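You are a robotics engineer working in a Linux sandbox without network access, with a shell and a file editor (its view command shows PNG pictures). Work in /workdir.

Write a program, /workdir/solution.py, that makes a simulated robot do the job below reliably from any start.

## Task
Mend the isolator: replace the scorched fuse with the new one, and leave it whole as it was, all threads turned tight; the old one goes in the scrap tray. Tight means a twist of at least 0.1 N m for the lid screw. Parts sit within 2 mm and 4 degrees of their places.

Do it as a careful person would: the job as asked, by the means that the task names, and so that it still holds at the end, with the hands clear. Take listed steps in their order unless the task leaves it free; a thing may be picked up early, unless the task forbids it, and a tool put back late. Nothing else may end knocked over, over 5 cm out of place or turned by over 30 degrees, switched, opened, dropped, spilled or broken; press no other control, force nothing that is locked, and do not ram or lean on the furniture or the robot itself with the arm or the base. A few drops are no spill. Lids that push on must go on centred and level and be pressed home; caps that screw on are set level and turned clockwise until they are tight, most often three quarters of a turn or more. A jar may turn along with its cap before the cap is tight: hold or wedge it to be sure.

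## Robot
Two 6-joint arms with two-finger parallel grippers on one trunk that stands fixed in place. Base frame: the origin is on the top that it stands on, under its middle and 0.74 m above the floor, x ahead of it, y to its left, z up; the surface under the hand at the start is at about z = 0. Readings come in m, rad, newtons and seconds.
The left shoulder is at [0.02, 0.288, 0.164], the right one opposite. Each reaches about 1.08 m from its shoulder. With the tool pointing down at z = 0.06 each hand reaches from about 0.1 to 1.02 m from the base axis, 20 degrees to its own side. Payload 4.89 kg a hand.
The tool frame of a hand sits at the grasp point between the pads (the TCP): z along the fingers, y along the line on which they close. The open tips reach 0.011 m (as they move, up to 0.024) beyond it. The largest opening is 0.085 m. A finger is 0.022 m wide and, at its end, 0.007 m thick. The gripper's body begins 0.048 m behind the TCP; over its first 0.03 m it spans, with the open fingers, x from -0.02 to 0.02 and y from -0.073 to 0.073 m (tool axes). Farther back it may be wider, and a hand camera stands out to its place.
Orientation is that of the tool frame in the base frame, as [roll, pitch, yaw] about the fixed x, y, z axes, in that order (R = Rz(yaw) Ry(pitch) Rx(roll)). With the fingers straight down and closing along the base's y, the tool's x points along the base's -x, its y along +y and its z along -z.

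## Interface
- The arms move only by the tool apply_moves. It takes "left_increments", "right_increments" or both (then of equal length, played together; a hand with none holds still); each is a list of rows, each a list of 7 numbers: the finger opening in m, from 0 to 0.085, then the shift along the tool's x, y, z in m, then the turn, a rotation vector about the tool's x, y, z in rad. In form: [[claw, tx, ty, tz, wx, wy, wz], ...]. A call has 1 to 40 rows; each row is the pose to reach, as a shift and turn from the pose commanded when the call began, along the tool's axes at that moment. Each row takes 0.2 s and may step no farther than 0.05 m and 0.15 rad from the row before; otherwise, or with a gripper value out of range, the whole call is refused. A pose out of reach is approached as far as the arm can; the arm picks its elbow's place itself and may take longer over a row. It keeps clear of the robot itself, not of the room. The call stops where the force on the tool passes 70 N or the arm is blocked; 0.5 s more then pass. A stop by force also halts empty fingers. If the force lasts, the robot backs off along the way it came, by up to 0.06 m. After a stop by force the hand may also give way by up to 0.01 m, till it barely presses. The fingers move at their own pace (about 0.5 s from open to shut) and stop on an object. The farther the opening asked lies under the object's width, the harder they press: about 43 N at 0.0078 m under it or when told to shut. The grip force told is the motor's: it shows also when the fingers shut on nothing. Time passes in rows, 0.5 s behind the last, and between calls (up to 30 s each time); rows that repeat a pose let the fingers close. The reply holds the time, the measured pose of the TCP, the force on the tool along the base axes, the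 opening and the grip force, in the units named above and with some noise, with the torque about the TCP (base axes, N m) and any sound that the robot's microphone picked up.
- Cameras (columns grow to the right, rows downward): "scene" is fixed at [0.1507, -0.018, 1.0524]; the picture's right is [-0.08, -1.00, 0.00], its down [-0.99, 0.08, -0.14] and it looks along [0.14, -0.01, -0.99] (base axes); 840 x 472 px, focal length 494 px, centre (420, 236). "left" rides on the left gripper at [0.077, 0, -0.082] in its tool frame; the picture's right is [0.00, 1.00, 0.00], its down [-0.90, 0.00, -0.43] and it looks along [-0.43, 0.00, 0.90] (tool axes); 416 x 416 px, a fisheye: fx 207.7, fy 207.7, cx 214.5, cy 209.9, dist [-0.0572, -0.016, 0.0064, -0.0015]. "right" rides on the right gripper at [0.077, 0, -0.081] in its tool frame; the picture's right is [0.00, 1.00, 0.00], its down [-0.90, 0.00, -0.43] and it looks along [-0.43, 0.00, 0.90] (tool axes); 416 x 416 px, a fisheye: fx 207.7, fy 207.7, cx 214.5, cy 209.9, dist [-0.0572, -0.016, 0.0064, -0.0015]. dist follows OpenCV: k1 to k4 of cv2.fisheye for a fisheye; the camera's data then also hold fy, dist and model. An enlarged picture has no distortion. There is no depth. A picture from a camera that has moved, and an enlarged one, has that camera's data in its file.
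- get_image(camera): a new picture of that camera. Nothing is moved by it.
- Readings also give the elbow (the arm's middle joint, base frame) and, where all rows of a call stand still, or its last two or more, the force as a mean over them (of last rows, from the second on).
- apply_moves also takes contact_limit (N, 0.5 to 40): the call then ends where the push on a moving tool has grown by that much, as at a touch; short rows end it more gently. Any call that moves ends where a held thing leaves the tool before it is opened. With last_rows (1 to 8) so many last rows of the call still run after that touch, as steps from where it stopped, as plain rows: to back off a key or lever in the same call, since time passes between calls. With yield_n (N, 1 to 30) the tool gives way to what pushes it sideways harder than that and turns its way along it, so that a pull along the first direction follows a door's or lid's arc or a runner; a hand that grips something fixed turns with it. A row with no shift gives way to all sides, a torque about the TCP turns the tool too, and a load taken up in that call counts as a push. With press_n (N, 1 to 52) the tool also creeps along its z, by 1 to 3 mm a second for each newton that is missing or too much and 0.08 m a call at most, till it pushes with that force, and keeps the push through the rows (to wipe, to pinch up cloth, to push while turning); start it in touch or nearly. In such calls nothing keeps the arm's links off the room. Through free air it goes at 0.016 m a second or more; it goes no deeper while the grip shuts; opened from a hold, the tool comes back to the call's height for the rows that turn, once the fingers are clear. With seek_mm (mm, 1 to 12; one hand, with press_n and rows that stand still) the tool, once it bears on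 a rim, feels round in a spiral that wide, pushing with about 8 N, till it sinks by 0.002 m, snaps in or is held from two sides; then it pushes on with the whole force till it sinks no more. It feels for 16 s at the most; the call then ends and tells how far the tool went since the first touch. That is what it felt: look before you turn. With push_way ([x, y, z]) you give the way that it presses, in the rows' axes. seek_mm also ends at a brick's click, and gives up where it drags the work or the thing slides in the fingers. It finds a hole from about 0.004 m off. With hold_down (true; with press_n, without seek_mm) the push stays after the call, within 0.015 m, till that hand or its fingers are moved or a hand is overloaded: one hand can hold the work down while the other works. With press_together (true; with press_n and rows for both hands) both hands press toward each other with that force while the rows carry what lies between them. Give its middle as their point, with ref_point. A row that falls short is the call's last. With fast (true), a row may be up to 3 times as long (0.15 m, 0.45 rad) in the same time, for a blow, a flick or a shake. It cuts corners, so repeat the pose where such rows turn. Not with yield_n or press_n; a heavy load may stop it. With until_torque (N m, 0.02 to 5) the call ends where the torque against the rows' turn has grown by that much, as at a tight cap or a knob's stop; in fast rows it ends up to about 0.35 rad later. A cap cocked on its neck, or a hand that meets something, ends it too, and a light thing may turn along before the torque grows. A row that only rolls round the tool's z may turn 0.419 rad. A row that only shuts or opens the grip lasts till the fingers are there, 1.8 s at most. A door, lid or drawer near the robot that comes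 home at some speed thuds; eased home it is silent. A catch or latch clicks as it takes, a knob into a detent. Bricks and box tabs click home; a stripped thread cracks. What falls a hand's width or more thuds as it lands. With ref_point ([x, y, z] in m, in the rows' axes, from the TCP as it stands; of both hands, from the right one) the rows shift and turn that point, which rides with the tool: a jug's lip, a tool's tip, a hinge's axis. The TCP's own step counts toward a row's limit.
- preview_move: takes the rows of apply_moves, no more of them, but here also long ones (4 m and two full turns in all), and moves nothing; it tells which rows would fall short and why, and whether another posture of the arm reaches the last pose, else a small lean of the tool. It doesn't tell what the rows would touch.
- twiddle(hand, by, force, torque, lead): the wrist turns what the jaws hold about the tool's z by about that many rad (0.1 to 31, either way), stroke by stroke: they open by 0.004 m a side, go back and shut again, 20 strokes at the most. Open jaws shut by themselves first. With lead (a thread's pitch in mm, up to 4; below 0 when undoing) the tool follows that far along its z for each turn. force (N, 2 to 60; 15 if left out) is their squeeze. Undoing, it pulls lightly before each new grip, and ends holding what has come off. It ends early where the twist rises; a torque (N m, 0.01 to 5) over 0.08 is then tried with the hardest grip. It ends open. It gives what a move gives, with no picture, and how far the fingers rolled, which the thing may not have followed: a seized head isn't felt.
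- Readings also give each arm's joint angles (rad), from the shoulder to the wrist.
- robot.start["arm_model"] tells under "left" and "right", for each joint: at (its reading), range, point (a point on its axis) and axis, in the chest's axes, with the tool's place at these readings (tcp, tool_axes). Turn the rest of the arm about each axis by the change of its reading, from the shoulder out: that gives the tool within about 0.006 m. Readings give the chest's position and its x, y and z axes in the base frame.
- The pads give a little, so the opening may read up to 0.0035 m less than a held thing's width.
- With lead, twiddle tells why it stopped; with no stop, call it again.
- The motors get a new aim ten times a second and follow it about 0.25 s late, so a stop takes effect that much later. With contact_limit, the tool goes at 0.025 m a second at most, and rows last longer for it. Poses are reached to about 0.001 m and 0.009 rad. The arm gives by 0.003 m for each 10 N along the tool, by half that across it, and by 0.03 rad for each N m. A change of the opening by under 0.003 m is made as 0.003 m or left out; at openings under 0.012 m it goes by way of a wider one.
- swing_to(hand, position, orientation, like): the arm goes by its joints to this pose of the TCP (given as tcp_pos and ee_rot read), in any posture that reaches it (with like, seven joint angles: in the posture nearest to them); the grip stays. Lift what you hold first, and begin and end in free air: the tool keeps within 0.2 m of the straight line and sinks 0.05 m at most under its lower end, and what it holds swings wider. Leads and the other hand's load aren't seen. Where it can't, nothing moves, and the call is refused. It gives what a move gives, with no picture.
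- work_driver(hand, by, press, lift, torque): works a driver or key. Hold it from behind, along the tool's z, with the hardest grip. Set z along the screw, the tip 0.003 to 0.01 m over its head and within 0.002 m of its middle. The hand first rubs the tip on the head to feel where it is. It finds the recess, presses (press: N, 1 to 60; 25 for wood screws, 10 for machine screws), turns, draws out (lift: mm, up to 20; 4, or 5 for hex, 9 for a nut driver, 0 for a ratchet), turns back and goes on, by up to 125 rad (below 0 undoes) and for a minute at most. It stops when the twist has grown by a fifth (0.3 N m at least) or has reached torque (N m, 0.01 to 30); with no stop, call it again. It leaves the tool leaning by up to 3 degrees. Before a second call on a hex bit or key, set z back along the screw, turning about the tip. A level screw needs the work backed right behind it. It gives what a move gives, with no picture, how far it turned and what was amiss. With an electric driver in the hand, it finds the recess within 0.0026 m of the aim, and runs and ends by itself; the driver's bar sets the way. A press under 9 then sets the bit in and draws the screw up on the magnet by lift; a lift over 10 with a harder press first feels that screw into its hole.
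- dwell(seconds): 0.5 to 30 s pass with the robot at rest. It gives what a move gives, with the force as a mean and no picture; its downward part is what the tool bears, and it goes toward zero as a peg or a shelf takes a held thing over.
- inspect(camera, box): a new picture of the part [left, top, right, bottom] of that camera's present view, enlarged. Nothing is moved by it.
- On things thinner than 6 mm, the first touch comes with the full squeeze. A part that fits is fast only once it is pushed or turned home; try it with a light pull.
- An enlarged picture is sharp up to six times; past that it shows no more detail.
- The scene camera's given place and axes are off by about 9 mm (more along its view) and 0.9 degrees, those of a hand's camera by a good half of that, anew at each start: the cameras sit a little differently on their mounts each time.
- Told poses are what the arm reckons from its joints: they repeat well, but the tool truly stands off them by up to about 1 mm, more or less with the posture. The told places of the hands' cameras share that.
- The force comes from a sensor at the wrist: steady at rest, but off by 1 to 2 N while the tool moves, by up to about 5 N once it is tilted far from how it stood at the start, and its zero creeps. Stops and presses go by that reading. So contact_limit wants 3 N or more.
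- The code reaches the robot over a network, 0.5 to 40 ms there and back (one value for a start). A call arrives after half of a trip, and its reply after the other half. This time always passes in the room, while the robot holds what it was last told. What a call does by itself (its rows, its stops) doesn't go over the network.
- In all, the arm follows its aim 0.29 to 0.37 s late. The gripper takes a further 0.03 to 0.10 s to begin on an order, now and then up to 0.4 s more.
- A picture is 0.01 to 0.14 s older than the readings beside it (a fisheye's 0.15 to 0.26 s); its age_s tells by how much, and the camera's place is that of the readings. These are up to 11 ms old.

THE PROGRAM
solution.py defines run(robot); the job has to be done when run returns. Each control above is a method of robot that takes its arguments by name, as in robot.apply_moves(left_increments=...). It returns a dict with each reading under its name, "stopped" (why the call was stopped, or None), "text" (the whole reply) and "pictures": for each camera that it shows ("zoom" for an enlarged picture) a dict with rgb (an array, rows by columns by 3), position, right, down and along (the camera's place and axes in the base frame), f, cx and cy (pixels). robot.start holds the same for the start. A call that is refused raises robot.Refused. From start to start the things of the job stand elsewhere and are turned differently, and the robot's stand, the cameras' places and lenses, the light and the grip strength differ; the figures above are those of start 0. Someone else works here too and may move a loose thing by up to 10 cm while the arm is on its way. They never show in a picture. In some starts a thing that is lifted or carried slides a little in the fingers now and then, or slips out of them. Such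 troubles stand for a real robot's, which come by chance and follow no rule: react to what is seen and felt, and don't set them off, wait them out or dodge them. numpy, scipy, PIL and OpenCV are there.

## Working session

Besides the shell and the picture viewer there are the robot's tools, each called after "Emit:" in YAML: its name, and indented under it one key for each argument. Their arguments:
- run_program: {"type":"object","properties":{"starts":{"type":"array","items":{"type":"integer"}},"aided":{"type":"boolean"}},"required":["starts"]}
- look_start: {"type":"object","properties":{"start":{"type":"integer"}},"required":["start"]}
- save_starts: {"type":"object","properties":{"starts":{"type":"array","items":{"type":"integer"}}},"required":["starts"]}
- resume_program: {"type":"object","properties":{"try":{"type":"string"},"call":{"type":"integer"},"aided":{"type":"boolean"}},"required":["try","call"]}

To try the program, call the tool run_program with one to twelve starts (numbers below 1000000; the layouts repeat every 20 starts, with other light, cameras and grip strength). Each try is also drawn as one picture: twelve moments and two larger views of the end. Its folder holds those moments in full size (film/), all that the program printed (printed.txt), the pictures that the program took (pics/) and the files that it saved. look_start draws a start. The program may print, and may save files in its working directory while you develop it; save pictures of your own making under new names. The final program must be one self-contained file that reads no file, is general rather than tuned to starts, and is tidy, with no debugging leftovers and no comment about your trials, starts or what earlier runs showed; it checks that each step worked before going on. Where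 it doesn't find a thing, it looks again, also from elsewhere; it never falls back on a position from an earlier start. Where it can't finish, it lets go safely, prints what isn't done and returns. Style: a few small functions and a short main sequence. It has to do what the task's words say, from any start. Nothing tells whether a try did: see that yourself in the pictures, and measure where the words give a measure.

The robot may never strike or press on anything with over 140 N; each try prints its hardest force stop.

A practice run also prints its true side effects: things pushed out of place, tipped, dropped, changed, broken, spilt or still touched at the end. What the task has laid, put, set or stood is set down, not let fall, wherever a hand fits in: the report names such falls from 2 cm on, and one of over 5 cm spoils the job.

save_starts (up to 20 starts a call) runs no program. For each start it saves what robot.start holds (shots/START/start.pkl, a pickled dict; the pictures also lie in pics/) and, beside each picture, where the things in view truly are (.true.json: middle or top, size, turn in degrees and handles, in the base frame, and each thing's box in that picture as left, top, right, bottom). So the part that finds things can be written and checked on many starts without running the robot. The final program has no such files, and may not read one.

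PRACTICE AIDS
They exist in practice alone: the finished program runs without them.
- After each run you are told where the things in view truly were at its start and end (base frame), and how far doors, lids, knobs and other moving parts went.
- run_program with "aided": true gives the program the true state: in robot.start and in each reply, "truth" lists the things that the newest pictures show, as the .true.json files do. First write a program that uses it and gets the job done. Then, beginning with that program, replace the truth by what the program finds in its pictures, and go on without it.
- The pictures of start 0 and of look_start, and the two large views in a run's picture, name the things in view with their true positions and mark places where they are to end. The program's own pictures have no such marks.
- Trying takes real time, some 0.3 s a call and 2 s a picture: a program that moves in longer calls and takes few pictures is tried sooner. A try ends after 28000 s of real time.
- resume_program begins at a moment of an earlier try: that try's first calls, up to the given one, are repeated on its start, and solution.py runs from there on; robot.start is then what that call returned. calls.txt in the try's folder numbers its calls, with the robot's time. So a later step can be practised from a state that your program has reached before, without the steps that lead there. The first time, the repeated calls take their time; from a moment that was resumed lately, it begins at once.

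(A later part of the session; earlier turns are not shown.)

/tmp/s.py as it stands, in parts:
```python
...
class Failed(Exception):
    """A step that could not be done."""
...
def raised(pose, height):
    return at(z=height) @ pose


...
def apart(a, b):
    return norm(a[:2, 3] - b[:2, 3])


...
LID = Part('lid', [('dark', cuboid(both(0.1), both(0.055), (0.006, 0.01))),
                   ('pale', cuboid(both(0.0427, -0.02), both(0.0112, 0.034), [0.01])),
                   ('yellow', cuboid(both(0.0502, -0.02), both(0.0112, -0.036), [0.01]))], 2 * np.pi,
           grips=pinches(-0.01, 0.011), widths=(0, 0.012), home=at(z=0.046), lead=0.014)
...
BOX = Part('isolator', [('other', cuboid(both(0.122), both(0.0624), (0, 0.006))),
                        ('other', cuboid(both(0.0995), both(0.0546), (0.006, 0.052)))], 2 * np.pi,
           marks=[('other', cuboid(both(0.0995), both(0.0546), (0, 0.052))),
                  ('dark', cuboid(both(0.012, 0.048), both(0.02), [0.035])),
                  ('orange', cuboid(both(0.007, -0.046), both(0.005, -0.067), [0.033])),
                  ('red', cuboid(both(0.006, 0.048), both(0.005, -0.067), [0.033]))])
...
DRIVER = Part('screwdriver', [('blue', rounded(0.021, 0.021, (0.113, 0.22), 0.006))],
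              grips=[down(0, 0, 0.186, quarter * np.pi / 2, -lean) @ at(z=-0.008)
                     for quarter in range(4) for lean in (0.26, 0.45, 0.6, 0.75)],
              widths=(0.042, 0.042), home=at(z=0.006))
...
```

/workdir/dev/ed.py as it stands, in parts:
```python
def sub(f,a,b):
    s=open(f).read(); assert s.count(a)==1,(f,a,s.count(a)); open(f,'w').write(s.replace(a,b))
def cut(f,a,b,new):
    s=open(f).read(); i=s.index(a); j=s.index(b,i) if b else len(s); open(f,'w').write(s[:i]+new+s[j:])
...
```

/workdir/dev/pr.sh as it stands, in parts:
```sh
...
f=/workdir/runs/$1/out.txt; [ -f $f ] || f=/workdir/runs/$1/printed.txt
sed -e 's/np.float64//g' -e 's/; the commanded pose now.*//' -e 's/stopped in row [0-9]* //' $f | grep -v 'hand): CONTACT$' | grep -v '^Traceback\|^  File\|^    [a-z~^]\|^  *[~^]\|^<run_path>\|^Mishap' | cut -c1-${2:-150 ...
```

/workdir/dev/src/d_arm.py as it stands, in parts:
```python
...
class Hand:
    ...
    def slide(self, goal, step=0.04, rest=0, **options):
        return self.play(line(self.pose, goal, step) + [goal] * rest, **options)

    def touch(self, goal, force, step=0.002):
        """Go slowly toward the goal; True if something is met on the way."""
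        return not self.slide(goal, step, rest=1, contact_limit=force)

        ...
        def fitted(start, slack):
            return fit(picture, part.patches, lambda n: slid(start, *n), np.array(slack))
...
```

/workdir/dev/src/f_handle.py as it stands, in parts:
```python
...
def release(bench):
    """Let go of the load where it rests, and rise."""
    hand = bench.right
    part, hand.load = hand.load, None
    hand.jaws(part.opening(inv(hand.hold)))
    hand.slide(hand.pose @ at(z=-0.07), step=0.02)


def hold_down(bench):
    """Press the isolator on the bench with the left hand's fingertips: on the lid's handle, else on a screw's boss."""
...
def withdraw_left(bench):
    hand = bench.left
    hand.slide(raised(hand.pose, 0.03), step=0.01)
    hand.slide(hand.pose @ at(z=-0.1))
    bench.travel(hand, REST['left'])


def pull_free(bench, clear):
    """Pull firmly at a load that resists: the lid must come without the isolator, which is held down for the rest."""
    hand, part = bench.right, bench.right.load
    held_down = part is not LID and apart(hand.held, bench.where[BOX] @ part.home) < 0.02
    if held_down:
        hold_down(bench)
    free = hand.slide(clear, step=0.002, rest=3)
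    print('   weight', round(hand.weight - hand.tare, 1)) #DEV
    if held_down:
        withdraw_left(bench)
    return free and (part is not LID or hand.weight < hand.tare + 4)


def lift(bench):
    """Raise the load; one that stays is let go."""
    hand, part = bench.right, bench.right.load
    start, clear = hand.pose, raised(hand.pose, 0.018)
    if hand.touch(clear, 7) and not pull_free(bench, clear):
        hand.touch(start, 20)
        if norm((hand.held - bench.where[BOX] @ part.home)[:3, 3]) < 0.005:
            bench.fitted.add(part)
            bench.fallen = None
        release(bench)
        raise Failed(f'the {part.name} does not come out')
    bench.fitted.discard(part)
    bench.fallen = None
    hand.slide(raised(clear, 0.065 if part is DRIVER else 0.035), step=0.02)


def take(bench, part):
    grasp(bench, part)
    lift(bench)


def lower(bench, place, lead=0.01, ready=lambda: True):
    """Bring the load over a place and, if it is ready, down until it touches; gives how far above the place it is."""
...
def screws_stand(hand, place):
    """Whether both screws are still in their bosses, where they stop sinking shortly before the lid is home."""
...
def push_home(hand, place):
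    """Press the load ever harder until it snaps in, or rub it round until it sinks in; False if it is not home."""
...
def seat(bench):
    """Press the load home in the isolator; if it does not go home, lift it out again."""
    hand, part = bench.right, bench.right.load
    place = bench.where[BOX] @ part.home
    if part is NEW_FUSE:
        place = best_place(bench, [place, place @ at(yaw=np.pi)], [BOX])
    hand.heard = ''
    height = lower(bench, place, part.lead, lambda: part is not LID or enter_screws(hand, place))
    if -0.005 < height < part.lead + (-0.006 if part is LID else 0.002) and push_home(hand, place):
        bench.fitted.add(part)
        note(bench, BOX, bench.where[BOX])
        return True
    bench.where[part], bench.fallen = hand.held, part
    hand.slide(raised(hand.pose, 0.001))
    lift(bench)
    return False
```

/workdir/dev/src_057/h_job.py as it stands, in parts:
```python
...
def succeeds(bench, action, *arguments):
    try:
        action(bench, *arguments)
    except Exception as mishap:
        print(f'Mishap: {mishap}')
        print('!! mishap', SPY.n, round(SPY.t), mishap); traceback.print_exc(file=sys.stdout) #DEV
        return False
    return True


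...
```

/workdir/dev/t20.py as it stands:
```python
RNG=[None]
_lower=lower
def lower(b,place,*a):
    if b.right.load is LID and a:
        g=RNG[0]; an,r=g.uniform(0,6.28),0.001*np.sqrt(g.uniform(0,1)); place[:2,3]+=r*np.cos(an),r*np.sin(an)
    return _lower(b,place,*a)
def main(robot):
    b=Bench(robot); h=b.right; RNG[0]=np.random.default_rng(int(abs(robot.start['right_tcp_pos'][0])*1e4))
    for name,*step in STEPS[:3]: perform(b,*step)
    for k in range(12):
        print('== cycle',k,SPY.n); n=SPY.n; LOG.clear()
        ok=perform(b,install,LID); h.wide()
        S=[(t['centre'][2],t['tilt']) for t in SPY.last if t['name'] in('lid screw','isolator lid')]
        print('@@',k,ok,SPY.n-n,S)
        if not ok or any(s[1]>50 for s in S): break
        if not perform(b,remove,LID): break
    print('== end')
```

Emit:
run_program:
  starts: [5050,3230,3083,406,411,504]
  aided: true

```text
start 5050: the program ran to its end; ended at 1376 s after 954 calls; force stops 0; side effects: wj fuse rest was pushed out of place; picture: runs/063_start5050/film.png
truly, at the start (base frame, m): isolator middle [0.231, -0.092, 0.026], turned -71.0 degrees; isolator lid middle [0.237, -0.09, 0.059], turned -71.0 degrees; new fuse middle [0.446, -0.255, 0.011], turned -97.0 degrees; lid screw middle [0.208, -0.007, 0.049], turned -71.0 degrees; lid screw middle [0.266, -0.173, 0.049], turned -71.0 degrees; orange service plug middle [0.253, -0.135, 0.057], turned -71.0 degrees; scrap top [0.32, 0.135, 0.004], turned -88.0 degrees; leaflet middle [0.652, -0.007, 0.133], turned -87.0 degrees; fuse rest middle [0.35, -0.305, 0.009], turned -87.0 degrees; electric cross screwdriver middle [0.238, -0.466, 0.159], turned -109.0 degrees; way bar (green end pushed in: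 it drives in; red: o middle [0.234, -0.464, 0.108], slid to 0.005 (shut -0.005, open 0.005); screw stand middle [0.265, -0.305, 0.009], turned -92.0 degrees; electric cross screwdriver shaft middle [0.239, -0.466, 0.055], turned to -0.0 degrees (shut 0.0, open 360.0); tool block middle [0.239, -0.466, 0.035], turned -109.0 degrees; scrap tray middle [0.32, 0.135, 0.011], turned -88.0 degrees; return tags bin middle [0.695, 0.41, 0.04], turned -88.0 degrees
truly, at the end (base frame, m): isolator middle [0.408, -0.266, 0.026], turned -86.0 degrees; yellow fuse guard middle [0.412, -0.236, 0.037], turned -86.0 degrees; isolator lid middle [0.229, -0.151, 0.013], turned -86.0 degrees; new fuse middle [0.6, -0.262, 0.011], turned -93.0 degrees; lid screw middle [0.223, -0.062, 0.011], turned -62.0 degrees; lid screw middle [0.235, -0.238, 0.011], turned 16.0 degrees; orange service plug middle [0.428, -0.076, 0.027], turned -72.0 degrees; scrap top [0.32, 0.135, 0.004], turned -88.0 degrees; screw stand middle [0.267, -0.348, 0.009], turned -101.0 degrees; scrap tray middle [0.32, 0.135, 0.011], turned -88.0 degrees; tool block middle [0.239, -0.466, 0.035], turned -109.0 degrees; fuse rest middle [0.386, -0.429, 0.009], turned -85.0 degrees; leaflet middle [0.652, -0.007, 0.133], turned -87.0 degrees
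truly, parts that move: way bar (green end pushed in: it drives in; red: o slides from -5 (shut) to 5 (open) mm: 5 at the start, -5 to 5 on the way, -5 at the end; electric cross screwdriver shaft turns from 0 (shut) to 360 (open) degrees: -0 at the start, -99.1 to 5829.5 on the way, 5829.5 at the end
['== end'] ['choose 0.01 [ 0.234  -0.0809  0.145 ]', 'choose 0.01 [ 0.234  -0.0811  0.145 ]', 'astray', 'mishap 809 1159 the lid does not come out', 'short [0.4089 1.4271 5.6179]'] == end

start 3230: the program ran to its end; ended at 1476 s after 983 calls; force stops 0; side effects: none; picture: runs/063_start3230/film.png
truly, at the start (base frame, m): isolator middle [0.231, -0.092, 0.026], turned -71.0 degrees; isolator lid middle [0.237, -0.09, 0.059], turned -71.0 degrees; new fuse middle [0.446, -0.255, 0.011], turned -97.0 degrees; lid screw middle [0.208, -0.007, 0.049], turned -71.0 degrees; lid screw middle [0.266, -0.173, 0.049], turned -71.0 degrees; orange service plug middle [0.253, -0.135, 0.057], turned -71.0 degrees; scrap top [0.32, 0.135, 0.004], turned -88.0 degrees; leaflet middle [0.652, -0.007, 0.133], turned -87.0 degrees; fuse rest middle [0.35, -0.305, 0.009], turned -87.0 degrees; electric cross screwdriver middle [0.238, -0.466, 0.159], turned -109.0 degrees; way bar (green end pushed in: it drives in; red: o middle [0.234, -0.464, 0.108], slid to 0.005 (shut -0.005, open 0.005); screw stand middle [0.265, -0.305, 0.009], turned -92.0 degrees; electric cross screwdriver shaft middle [0.239, -0.466, 0.055], turned to -0.0 degrees (shut 0.0, open 360.0); tool block middle [0.239, -0.466, 0.035], turned -109.0 degrees; scrap tray middle [0.32, 0.135, 0.011], turned -88.0 degrees; return tags bin middle [0.695, 0.41, 0.04], turned -88.0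 degrees
truly, at the end (base frame, m): isolator middle [0.229, -0.092, 0.026], turned -70.0 degrees; yellow fuse guard middle [0.226, -0.062, 0.037], turned -70.0 degrees; isolator lid middle [0.53, -0.43, 0.013], turned -70.0 degrees; new fuse middle [0.446, -0.255, 0.011], turned -97.0 degrees; lid screw middle [0.5, -0.348, 0.011], turned -164.0 degrees; lid screw middle [0.561, -0.513, 0.011], turned -54.0 degrees; orange service plug middle [0.37, -0.07, 0.027], turned -71.0 degrees; scrap top [0.32, 0.135, 0.004], turned -88.0 degrees; fuse rest middle [0.35, -0.305, 0.009], turned -87.0 degrees; way bar (green end pushed in: it drives in; red: o middle [0.245, -0.467, 0.108], slid to -0.005 (shut -0.005, open 0.005); electric cross screwdriver middle [0.241, -0.465, 0.159], turned -108.0 degrees; electric cross screwdriver shaft middle [0.239, -0.466, 0.055], turned to 5748.4 degrees (shut 0.0, open 360.0); tool block middle [0.239, -0.467, 0.035], turned -109.0 degrees; screw stand middle [0.265, -0.305, 0.009], turned -92.0 degrees; leaflet middle [0.652, -0.007, 0.133], turned -87.0 degrees
truly, parts that move: way bar (green end pushed in: it drives in; red: o slides from -5 (shut) to 5 (open) mm: 5 at the start, -5 to 5 on the way, -5 at the end; electric cross screwdriver shaft turns from 0 (shut) to 360 (open) degrees: -0 at the start, -127.2 to 5748.4 on the way, 5748.4 at the end
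['== end'] ['choose 0.01 [ 0.2328 -0.0807  0.145 ]', 'choose 0.01 [ 0.2321 -0.0803  0.145 ]', 'short [ 1.9709  2.5244 -0.6015]', 'choose 0.01 [ 0.2328 -0.0801  0.145 ]', 'choose 0.01 [ 0.2324 -0.08    0.145 ]'] == end

start 3083: the program ran to its end; ended at 1210 s after 895 calls; force stops 0; side effects: none; picture: runs/063_start3083/film.png
truly, at the start (base frame, m): isolator middle [0.307, -0.067, 0.026], turned -79.0 degrees; isolator lid middle [0.314, -0.066, 0.059], turned -79.0 degrees; new fuse middle [0.447, -0.357, 0.011], turned 90.0 degrees; lid screw middle [0.33, -0.152, 0.049], turned -79.0 degrees; orange service plug middle [0.323, -0.113, 0.057], turned -79.0 degrees; scrap top [0.37, 0.185, 0.004], turned -88.0 degrees; return tags bin middle [0.745, 0.46, 0.04], turned -88.0 degrees; leaflet middle [0.663, 0.014, 0.133], turned -93.0 degrees; fuse rest middle [0.4, -0.255, 0.009], turned -87.0 degrees; scrap tray middle [0.37, 0.185, 0.011], turned -88.0 degrees; electric cross screwdriver middle [0.29, -0.429, 0.159], turned -119.0 degrees; way bar (green end pushed in: it drives in; red: o middle [0.286, -0.427, 0.108], slid to 0.005 (shut -0.005, open 0.005); screw stand middle [0.315, -0.255, 0.009], turned -92.0 degrees
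truly, at the end (base frame, m): isolator middle [0.307, -0.068, 0.026], turned -80.0 degrees; yellow fuse guard middle [0.307, -0.037, 0.037], turned -79.0 degrees; isolator lid middle [0.15, -0.15, 0.013], turned -79.0 degrees; new fuse middle [0.447, -0.357, 0.011], turned 90.0 degrees; lid screw middle [0.134, -0.064, 0.011], turned 124.0 degrees; lid screw middle [0.166, -0.237, 0.011], turned 141.0 degrees; orange service plug middle [0.449, -0.07, 0.027], turned -80.0 degrees; scrap top [0.37, 0.185, 0.004], turned -88.0 degrees; screw stand middle [0.315, -0.255, 0.009], turned -92.0 degrees; fuse rest middle [0.4, -0.255, 0.009], turned -87.0 degrees; tool block middle [0.291, -0.429, 0.035], turned -119.0 degrees; electric cross screwdriver middle [0.291, -0.433, 0.159], turned -120.0 degrees; scrap tray middle [0.37, 0.185, 0.011], turned -88.0 degrees
truly, parts that move: way bar (green end pushed in: it drives in; red: o slides from -5 (shut) to 5 (open) mm: 5 at the start, -5 to 5 on the way, -5 at the end; electric cross screwdriver shaft turns from 0 (shut) to 360 (open) degrees: -0 at the start, -0 to 5112.5 on the way, 5112.5 at the end
['== end'] ['choose 0.01 [ 0.3122 -0.0561  0.145 ]', 'choose 0.01 [ 0.3126 -0.0555  0.145 ]', 'choose 0.01 [ 0.3123 -0.0566  0.145 ]', 'choose 0.01 [ 0.3121 -0.0556  0.145 ]', 'choose 0.01 [ 0.3122 -0.0573  0.145 ]'] == end

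start 406: the program ran to its end; ended at 1366 s after 951 calls; force stops 0; side effects: none; picture: runs/063_start406/film.png
truly, at the start (base frame, m): isolator middle [0.153, -0.144, 0.026], turned -102.0 degrees; isolator lid middle [0.16, -0.145, 0.059], turned -102.0 degrees; new fuse middle [0.385, -0.212, 0.011], turned -149.0 degrees; lid screw middle [0.179, -0.059, 0.049], turned -102.0 degrees; orange service plug middle [0.149, -0.192, 0.057], turned -102.0 degrees; scrap top [0.27, 0.085, 0.004], turned -88.0 degrees; electric cross screwdriver middle [0.31, -0.48, 0.159], turned -72.0 degrees; way bar (green end pushed in: it drives in; red: o middle [0.306, -0.481, 0.108], slid to 0.005 (shut -0.005, open 0.005); leaflet middle [0.594, -0.16, 0.133], turned -91.0 degrees; electric cross screwdriver shaft middle [0.311, -0.48, 0.055], turned to -0.0 degrees (shut 0.0, open 360.0); tool block middle [0.311, -0.48, 0.035], turned -72.0 degrees; fuse rest middle [0.3, -0.355, 0.009], turned -87.0 degrees; screw stand middle [0.215, -0.355, 0.009], turned -92.0 degrees; scrap tray middle [0.27, 0.085, 0.011], turned -88.0 degrees
truly, at the end (base frame, m): isolator middle [0.152, -0.144, 0.026], turned -103.0 degrees; yellow fuse guard middle [0.165, -0.117, 0.037], turned -103.0 degrees; isolator lid middle [0.39, -0.029, 0.013], turned -103.0 degrees; new fuse middle [0.385, -0.212, 0.011], turned -149.0 degrees; lid screw middle [0.409, 0.057, 0.011], turned -47.0 degrees; lid screw middle [0.371, -0.115, 0.011], turned 42.0 degrees; orange service plug middle [0.29, -0.17, 0.027], turned -103.0 degrees; scrap top [0.27, 0.085, 0.004], turned -88.0 degrees; scrap tray middle [0.27, 0.085, 0.011], turned -88.0 degrees; leaflet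 middle [0.594, -0.16, 0.133], turned -91.0 degrees; fuse rest middle [0.3, -0.355, 0.009], turned -87.0 degrees; screw stand middle [0.215, -0.355, 0.009], turned -92.0 degrees; return tags bin middle [0.645, 0.36, 0.04], turned -88.0 degrees
truly, parts that move: way bar (green end pushed in: it drives in; red: o slides from -5 (shut) to 5 (open) mm: 5 at the start, -5 to 5 on the way, -5 at the end; electric cross screwdriver shaft turns from 0 (shut) to 360 (open) degrees: -0 at the start, -0 to 6039 on the way, 6039 at the end
['== end'] ['choose 0.01 [ 0.1623 -0.1359  0.145 ]', 'choose 0.01 [ 0.1628 -0.1356  0.145 ]', 'choose 0.01 [ 0.1617 -0.1359  0.145 ]', 'choose 0.01 [ 0.1613 -0.1361  0.145 ]', 'astray'] == end

start 411: the program ran to its end; ended at 1525 s after 1061 calls; force stops 1, the hardest at 91 N; side effects: none; picture: runs/063_start411/film.png
truly, at the start (base frame, m): isolator middle [0.238, -0.105, 0.026], turned -59.0 degrees; isolator lid middle [0.244, -0.102, 0.059], turned -59.0 degrees; new fuse middle [0.448, -0.35, 0.011], turned 66.0 degrees; lid screw middle [0.199, -0.026, 0.049], turned -59.0 degrees; lid screw middle [0.288, -0.177, 0.049], turned -59.0 degrees; orange service plug middle [0.268, -0.143, 0.057], turned -59.0 degrees; scrap top [0.32, 0.135, 0.004], turned -88.0 degrees; leaflet middle [0.629, -0.151, 0.133], turned -99.0 degrees; electric cross screwdriver middle [0.27, -0.485, 0.159], turned -91.0 degrees; scrap tray middle [0.32, 0.135, 0.011], turned -88.0 degrees; way bar (green end pushed in: it drives in; red: o middle [0.266, -0.485, 0.108], slid to 0.005 (shut -0.005, open 0.005)
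truly, at the end (base frame, m): isolator middle [0.241, -0.105, 0.026], turned -61.0 degrees; yellow fuse guard middle [0.233, -0.076, 0.037], turned -61.0 degrees; isolator lid middle [0.51, 0.21, 0.013], turned -60.0 degrees; new fuse middle [0.448, -0.35, 0.011], turned 66.0 degrees; lid screw middle [0.467, 0.286, 0.011], turned -60.0 degrees; lid screw middle [0.553, 0.133, 0.011], turned 64.0 degrees; orange service plug middle [0.37, -0.05, 0.027], turned -59.0 degrees; scrap top [0.32, 0.135, 0.004], turned -88.0 degrees; scrap tray middle [0.32, 0.135, 0.011], turned -88.0 degrees; return tags bin middle [0.695, 0.41, 0.04], turned -88.0 degrees; leaflet middle [0.629, -0.151, 0.133], turned -99.0 degrees
truly, parts that move: way bar (green end pushed in: it drives in; red: o slides from -5 (shut) to 5 (open) mm: 5 at the start, -5 to 5 on the way, -5 at the end; electric cross screwdriver shaft turns from 0 (shut) to 360 (open) degrees: -0 at the start, -0 to 6470.6 on the way, 6470.6 at the end
['== end'] ['choose 0.01 [ 0.2386 -0.0931  0.145 ]', 'astray', 'astray', 'mishap 300 481 the lid does not come out', 'choose 0.01 [ 0.2436 -0.0989  0.145 ]'] == end

start 504: the program ran to its end; ended at 1593 s after 1048 calls; force stops 0; side effects: none; picture: runs/063_start504/film.png
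truly, at the start (base frame, m): isolator middle [0.17, -0.165, 0.026], turned -103.0 degrees; isolator lid middle [0.176, -0.167, 0.059], turned -103.0 degrees; new fuse middle [0.373, -0.278, 0.011], turned -36.0 degrees; lid screw middle [0.195, -0.081, 0.049], turned -103.0 degrees; lid screw middle [0.157, -0.252, 0.049], turned -103.0 degrees; orange service plug middle [0.166, -0.213, 0.057], turned -103.0 degrees; scrap top [0.32, 0.085, 0.004], turned -88.0 degrees; leaflet middle [0.615, -0.08, 0.133], turned -93.0 degrees; electric cross screwdriver middle [0.205, -0.509, 0.159], turned -89.0 degrees; scrap tray middle [0.32, 0.085, 0.011], turned -88.0 degrees; way bar (green end pushed in: it drives in; red: o middle [0.2, -0.509, 0.108], slid to 0.005 (shut -0.005, open 0.005); fuse rest middle [0.35, -0.355, 0.009], turned -87.0 degrees; electric cross screwdriver shaft middle [0.206, -0.509, 0.055], turned to -0.0 degrees (shut 0.0, open 360.0); tool block middle [0.206, -0.509, 0.035], turned -89.0 degrees; screw stand middle [0.265, -0.355, 0.009], turned -92.0 degrees
truly, at the end (base frame, m): isolator middle [0.171, -0.165, 0.026], turned -102.0 degrees; yellow fuse guard middle [0.183, -0.137, 0.037], turned -102.0 degrees; isolator lid middle [0.47, -0.49, 0.013], turned -102.0 degrees; new fuse middle [0.373, -0.278, 0.011], turned -36.0 degrees; lid screw middle [0.489, -0.405, 0.011], turned -14.0 degrees; lid screw middle [0.451, -0.577, 0.011], turned -101.0 degrees; orange service plug middle [0.31, -0.189, 0.027], turned -103.0 degrees; scrap top [0.32, 0.085, 0.004], turned -88.0 degrees; fuse rest middle [0.35, -0.355, 0.009], turned -87.0 degrees; screw stand middle [0.265, -0.355, 0.009], turned -92.0 degrees; tool block middle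 [0.206, -0.509, 0.035], turned -89.0 degrees; leaflet middle [0.615, -0.08, 0.133], turned -93.0 degrees
truly, parts that move: way bar (green end pushed in: it drives in; red: o slides from -5 (shut) to 5 (open) mm: 5 at the start, -5 to 5 on the way, -5 at the end; electric cross screwdriver shaft turns from 0 (shut) to 360 (open) degrees: -0 at the start, -125.1 to 6105.4 on the way, 6105.4 at the end
['== end'] ['choose 0.01 [ 0.1783 -0.1577  0.145 ]', 'astray', 'mishap 199 336 the lid does not come out', 'astray', 'mishap 259 428 the lid does not come out'] == end
```

```bash
cd /workdir/dev; cp final_058.py ../solution.py; for f in ../runs/063_*/out.txt; do echo "$(basename $(dirname $f))"; grep -E "@@|!!" $f | grep -v "!! tight" | sed 's/, /,/g; s/(0.059,0),(0.053,0),(0.053,0)/good/; s/@@ //' | cut -c1-70 | tr '\n' ';'; echo; done
```

```text
063_start3083
!! choose 0.01 [ 0.3122 -0.0561  0.145 ];0 True 33 [good];!! choose 0.01 [ 0.3126 -0.0555  0.145 ];1 True 40 [good];2 True 36 [good];3 True 53 [good];4 True 45 [good];5 True 46 [good];!! choose 0.01 [ 0.3123 -0.0566  0.145 ];6 True 33 [good];!! choose 0.01 [ 0.3121 -0.0556  0.145 ];7 True 34 [good];8 True 57 [good];9 True 41 [good];!! choose 0.01 [ 0.3122 -0.0573  0.145 ];10 True 39 [good];11 True 43 [good];
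063_start3230
0 True 79 [good];!! choose 0.01 [ 0.2328 -0.0807  0.145 ];1 True 36 [good];2 True 50 [good];3 True 34 [good];!! choose 0.01 [ 0.2321 -0.0803  0.145 ];!! short [ 1.9709  2.5244 -0.6015];4 True 42 [good];5 True 37 [good];!! choose 0.01 [ 0.2328 -0.0801  0.145 ];6 True 34 [good];!! choose 0.01 [ 0.2324 -0.08    0.145 ];7 True 50 [good];!! astray;8 True 89 [good];9 True 44 [good];!! choose 0.01 [ 0.2319 -0.0803  0.145 ];10 True 33 [good];11 True 35 [good];
063_start406
!! choose 0.01 [ 0.1623 -0.1359  0.145 ];0 True 36 [good];!! choose 0.01 [ 0.1628 -0.1356  0.145 ];1 True 30 [good];!! choose 0.01 [ 0.1617 -0.1359  0.145 ];2 True 43 [good];3 True 31 [good];4 True 33 [good];!! choose 0.01 [ 0.1613 -0.1361  0.145 ];5 True 35 [good];!! astray;!! mishap 539 776 the lid does not come out;6 True 109 [good];!! choose 0.01 [ 0.1607 -0.1358  0.145 ];7 True 36 [good];!! mishap 688 995 something slipped out of the fingers;!! choose 0.01 [ 0.161  -0.1362  0.145 ];8 True 86 [good];9 True 32 [good];!! choose 0.01 [ 0.1609 -0.1358  0.145 ];10 True 38 [good];!! choose 0.01 [ 0.1609 -0.1358  0.145 ];11 True 31 [good];
063_start411
!! choose 0.01 [ 0.2386 -0.0931  0.145 ];0 True 34 [good];!! astray;!! astray;!! mishap 300 481 the lid does not come out;!! choose 0.01 [ 0.2436 -0.0989  0.145 ];1 True 152 [good];2 True 46 [good];!! astray;3 True 48 [good];!! short [ 0.3891 -1.1053 -3.4982];4 True 44 [good];5 True 39 [good];!! short [ 2.1835 -0.0372  2.2   ];6 True 37 [good];!! choose 0.01 [ 0.2424 -0.0929  0.145 ];7 True 49 [(0.061,1),(0.053,0),(0.054,7)];!! choose 0.01 [ 0.2446 -0.0934  0.145 ];8 True 62 [good];!! choose 0.01 [ 0.2427 -0.0926  0.145 ];9 True 33 [good];!! choose 0.01 [ 0.2427 -0.093   0.145 ];!! HIT 938 ;!! astray;10 True 63 [good];!! choose 0.01 [ 0.2419 -0.093   0.145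 ];11 True 46 [good];
063_start504
!! choose 0.01 [ 0.1783 -0.1577  0.145 ];!! astray;!! mishap 199 336 the lid does not come out;0 True 42 [(0.059,0),(0.06,34),(0.053,0)];!! astray;!! mishap 259 428 the lid does not come out;!! short [-1.969  -0.1327 -2.6032];1 True 102 [good];2 True 36 [good];!! astray;3 True 61 [good];4 True 37 [good];5 True 37 [good];6 True 79 [good];!! choose 0.01 [ 0.1788 -0.1572  0.1466];7 True 36 [good];!! choose 0.01 [ 0.1793 -0.1569  0.1466];!! astray;8 True 55 [good];9 True 36 [good];!! choose 0.01 [ 0.1789 -0.1573  0.1466];!! astray;10 True 67 [good];11 True 36 [good];
063_start5050
0 True 34 [good];1 True 43 [good];2 True 37 [good];3 True 46 [good];!! choose 0.01 [ 0.234  -0.0809  0.145 ];4 True 41 [good];5 True 47 [good];6 True 36 [good];7 True 36 [good];8 True 39 [good];!! choose 0.01 [ 0.234  -0.0811  0.145 ];9 True 37 [good];!! astray;!! mishap 809 1159 the lid does not come out;!! short [0.4089 1.4271 5.6179];!! choose 0.01 [ 0.2338 -0.0812  0.145 ];10 True 110 [good];11 True 31 [good];
```

```bash
cd /workdir/dev && p(){ sed -n "/== cycle $2 /,/@@ $2 /p" ../runs/063_start$1/out.txt | grep -v -E "^ +(head|dip|sight|bias|settled)|choose" | awk '/^      T/ && !k {next} {k=/astray|fallen/; print}' | tr -s ' ' | sed 's/, /,/g; s/,None//g; s/isolator lid/lid/; s/lid screw/s/g; s/stopped in row//; s/(right hand)//' | cut -c1-170; }; p 5050 10; p 504 0; p 504 1 | head -24; p 406 6 | head -22
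```

```text
== cycle 10 772
grasp [783 t1126] r p[ 0.5076 -0.4206 0.0349] F[ 0.9 -0.1 -1.5] M[ 0.01 0.13 -0.02] gap 0.0119
 gauge lid [0.84 0.85 0.83 0.83 0.8 0.6 ] [0.3 0.6 0.3]
 [800 t1146]  4 : CONTACT
 touched [-0.8678 1.9262 4.8884] [ 1.5 -0.3 -3. ]
 pressed [-0.761 1.3239 2.6992] [-3.5 -0.9 7.9]
 stand [ 1.75 -3.25] 0.96
!! astray
 T [('lid',[0.236,-0.091,0.062],-71.0,1),('s',[0.207,-0.005,0.054],-91.0,6),('s',[0.263,-0.175,0.055],33.0,5)]
 [805 t1150]  1 : CONTACT
 weight 7.9
Mishap: the lid does not come out
!! mishap 809 1159 the lid does not come out
Traceback (most recent call last):
 File "solution.py",line 1426,in succeeds
 action(bench,*arguments)
 ~~~~~~^^^^^^^^^^^^^^^^^^^
 File "solution.py",line 1471,in install
 if plain(part,inv(bench.right.hold)) and (seat(bench) or seat(bench)):
 ~~~~^^^^^^^
 File "solution.py",line 1245,in seat
 lift(bench)
 ~~~~^^^^^^^
 File "solution.py",line 1097,in lift
 raise Failed(f'the {part.name} does not come out')
<run_path>.Failed: the lid does not come out
 fallen lid 0.04 0.76 [ 0.2368 -0.0912 0.0479] [-71.4839 1.3551]
 T [('lid',[0.237,-0.092,0.061],-71.0,1),('s',[0.208,-0.009,0.053],-44.0,0),('s',[0.263,-0.174,0.057],33.0,10)]
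grasp [822 t1192] r p[ 0.2342 -0.0823 0.0829] F[-1.4 -1.5 -0.4] M[0.1 0.13 0. ] gap 0.0119
 [823 t1193]  4 : CONTACT
 weight 1.8
!! short [0.4089 1.4271 5.6179]
 gauge lid [0.02 0.21 0.17 0.8 0.76 0.57] [-3.3 5.3 13.4]
 [829 t1204]  5 : CONTACT
 touched [ 0.2778 2.2137 47.1474] [ 0.2 -0.4 -1.2]
 gauge lid [0.23 0.81 0.8 0.81 0.78 0.56] [-0.6 0.2 -0. ]
 [838 t1218]  6 : CONTACT
 touched [-0.529 0.2333 5.9354] [ 1.2 -0.6 -0.6]
 spot isolator (array([0.286 ,0.1321,0. ]),np.float64(-11.000000000000044)) 0.4612412863944029
 spot isolator (array([ 0.412,-0.272,0. ]),np.float64(-90.00000000000001)) 0.7493279010177419
 [858 t1251]  13 : CONTACT
grasp [860 t1253] r p[ 0.4364 -0.5033 0.0409] F[ 0.9 -0.4 2.3] M[ 0.27 0.25 -0.04] gap 0.0123
 gauge lid [ 0. 0.56 0.53 0.53 -0.15 0.32] [-1.5 -3. 0. ]
 [876 t1272]  8 : CONTACT
 touched [-0.0397 -0.1577 0.295 ] [ 0. -0.9 -1.2]
 pressed [ 0.3472 -0.3286 -0.2146] [-1.3 0. 5. ]
 stand [ 0.35 -0.95] 1.0
 stand [-0.55 -0.85] 0.98
@@ 10 True 110 [(0.059,0),(0.053,0),(0.053,0)]
== cycle 0 159
grasp [170 t299] r p[ 0.4712 -0.419 0.0352] F[ 0.1 0. -0.5] M[ 0. -0.01 -0.01] gap 0.012
 gauge lid [0.94 0.79 0.77 0.75 0.71 0.53] [ 0. 0. -0.]
 [190 t323]  5 : CONTACT
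 touched [-0.3669 0.9147 4.5 ] [ 0.4 5.2 -2.2]
 pressed [0.4073 0.3576 1.5705] [ 1.4 -0.2 8. ]
 stand [ 4.15 -2.15] 0.94
!! astray
 T [('lid',[0.175,-0.167,0.061],-103.0,1),('s',[0.195,-0.081,0.053],-84.0,0),('s',[0.154,-0.251,0.056],-67.0,7)]
 [195 t327]  6 : CONTACT
 weight 5.1
Mishap: the lid does not come out
!! mishap 199 336 the lid does not come out
Traceback (most recent call last):
 File "solution.py",line 1426,in succeeds
 action(bench,*arguments)
 ~~~~~~^^^^^^^^^^^^^^^^^^^
 File "solution.py",line 1471,in install
 if plain(part,inv(bench.right.hold)) and (seat(bench) or seat(bench)):
 ~~~~^^^^^^^
 File "solution.py",line 1245,in seat
 lift(bench)
 ~~~~^^^^^^^
 File "solution.py",line 1097,in lift
 raise Failed(f'the {part.name} does not come out')
<run_path>.Failed: the lid does not come out
@@ 0 True 42 [(0.059,0),(0.06,34),(0.053,0)]
== cycle 1 223
grasp [234 t396] r p[ 0.4717 -0.4207 0.0354] F[ 0.7 0.1 -0.1] M[ 0.02 -0.01 -0.03] gap 0.012
 gauge lid [0.97 0.86 0.84 0.84 0.81 0.61] [-0. 0. 0.]
 [250 t416]  5 : CONTACT
 touched [-0.3772 -1.5963 4.2896] [ 1.2 -0.1 -3.4]
 pressed [ 0.1923 -0.8338 0.7268] [ 2.6 -1.7 4.9]
 stand [ 4.95 -2.15] 0.96
!! astray
 T [('lid',[0.176,-0.169,0.062],-103.0,2),('s',[0.196,-0.085,0.055],-26.0,7),('s',[0.156,-0.255,0.056],-89.0,7)]
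 [255 t420]  5 : CONTACT
 weight 22.4
Mishap: the lid does not come out
!! mishap 259 428 the lid does not come out
Traceback (most recent call last):
 File "solution.py",line 1426,in succeeds
 action(bench,*arguments)
 ~~~~~~^^^^^^^^^^^^^^^^^^^
 File "solution.py",line 1471,in install
 if plain(part,inv(bench.right.hold)) and (seat(bench) or seat(bench)):
 ~~~~^^^^^^^
 File "solution.py",line 1245,in seat
 lift(bench)
 ~~~~^^^^^^^
 File "solution.py",line 1097,in lift
== cycle 6 490
grasp [500 t731] r p[0.4057 0.1987 0.035 ] F[-1. -1.4 5.3] M[-0.24 -0.05 -0.08] gap 0.012
 gauge lid [ 0.7 0.85 0.83 0.83 -0.15 0.6 ] [-0.4 0.4 -0. ]
 [530 t763]  5 : CONTACT
 touched [ 0.344 -0.5687 4.1731] [ 1.7 -1.6 -1.8]
 pressed [0.1441 0.4306 2.0106] [-2.5 -2.5 11. ]
 stand [2.05 4.65] 0.99
!! astray
 T [('lid',[0.16,-0.146,0.062],-102.0,1),('s',[0.178,-0.06,0.053],-64.0,0),('s',[0.143,-0.234,0.056],37.0,5)]
 [535 t767]  5 : CONTACT
 weight 4.3
Mishap: the lid does not come out
!! mishap 539 776 the lid does not come out
Traceback (most recent call last):
 File "solution.py",line 1426,in succeeds
 action(bench,*arguments)
 ~~~~~~^^^^^^^^^^^^^^^^^^^
 File "solution.py",line 1471,in install
 if plain(part,inv(bench.right.hold)) and (seat(bench) or seat(bench)):
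 ~~~~^^^^^^^
 File "solution.py",line 1245,in seat
 lift(bench)
```

```bash
cd /workdir/dev && cat > e59.py <<'E'
from ed import *
cut(F,'def pull_free(bench, clear):','def take(bench, part):','''def pull_free(bench, clear):
    """Pull the load clear: the lid must come without the isolator, which is held down for other parts that resist."""
    hand, part = bench.right, bench.right.load
    inside = apart(hand.held, bench.where[BOX] @ part.home) < 0.02
    if part is LID and inside:
        return all(hand.slide(raised(clear, rise), step=0.002, rest=3) and hand.weight < hand.tare + 6
                   + 0 * (print('   weight', round(hand.weight - hand.tare, 1)) is None) #DEV
                   for rise in (0, 0.009, 0.018, 0.027))
    if not hand.touch(clear, 7):
        return True
    if inside:
        hold_down(bench)
    free = hand.slide(clear, step=0.002, rest=3)
    if inside:
        withdraw_left(bench)
    return free


def lift(bench):
    """Raise the load; one that stays is let go."""
    hand, part = bench.right, bench.right.load
    start, clear = hand.pose, raised(hand.pose, 0.018)
    if not pull_free(bench, clear):
        hand.touch(start, 20)
        if part is not LID and norm((hand.held - bench.where[BOX] @ part.home)[:3, 3]) < 0.005:
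            bench.fitted.add(part)
            bench.fallen = None
        release(bench)
        raise Failed(f'the {part.name} does not come out')
    bench.fitted.discard(part)
    bench.fallen = None
    hand.slide(raised(clear, 0.065 if part is DRIVER else 0.035), step=0.02)


''')
sub(F,"""    if -0.005 < height < part.lead + (-0.006 if part is LID else 0.002) and push_home(hand, place):
""","""    entered = (height < 0.008 and screws_stand(hand, place)) if part is LID else height < part.lead + 0.002
    if entered and height > -0.005 and push_home(hand, place):
""")
E
PYTHONPATH=. python3 e59.py && sed -i 's/for k in range(12):/for k in range(16):/' t20.py && sed -i "s/traceback.print_exc(file=sys.stdout) #DEV/isinstance(mishap, Failed) or traceback.print_exc(file=sys.stdout) #DEV/" src/h_job.py && ./mk.sh t20
```

```text
(no output)
```

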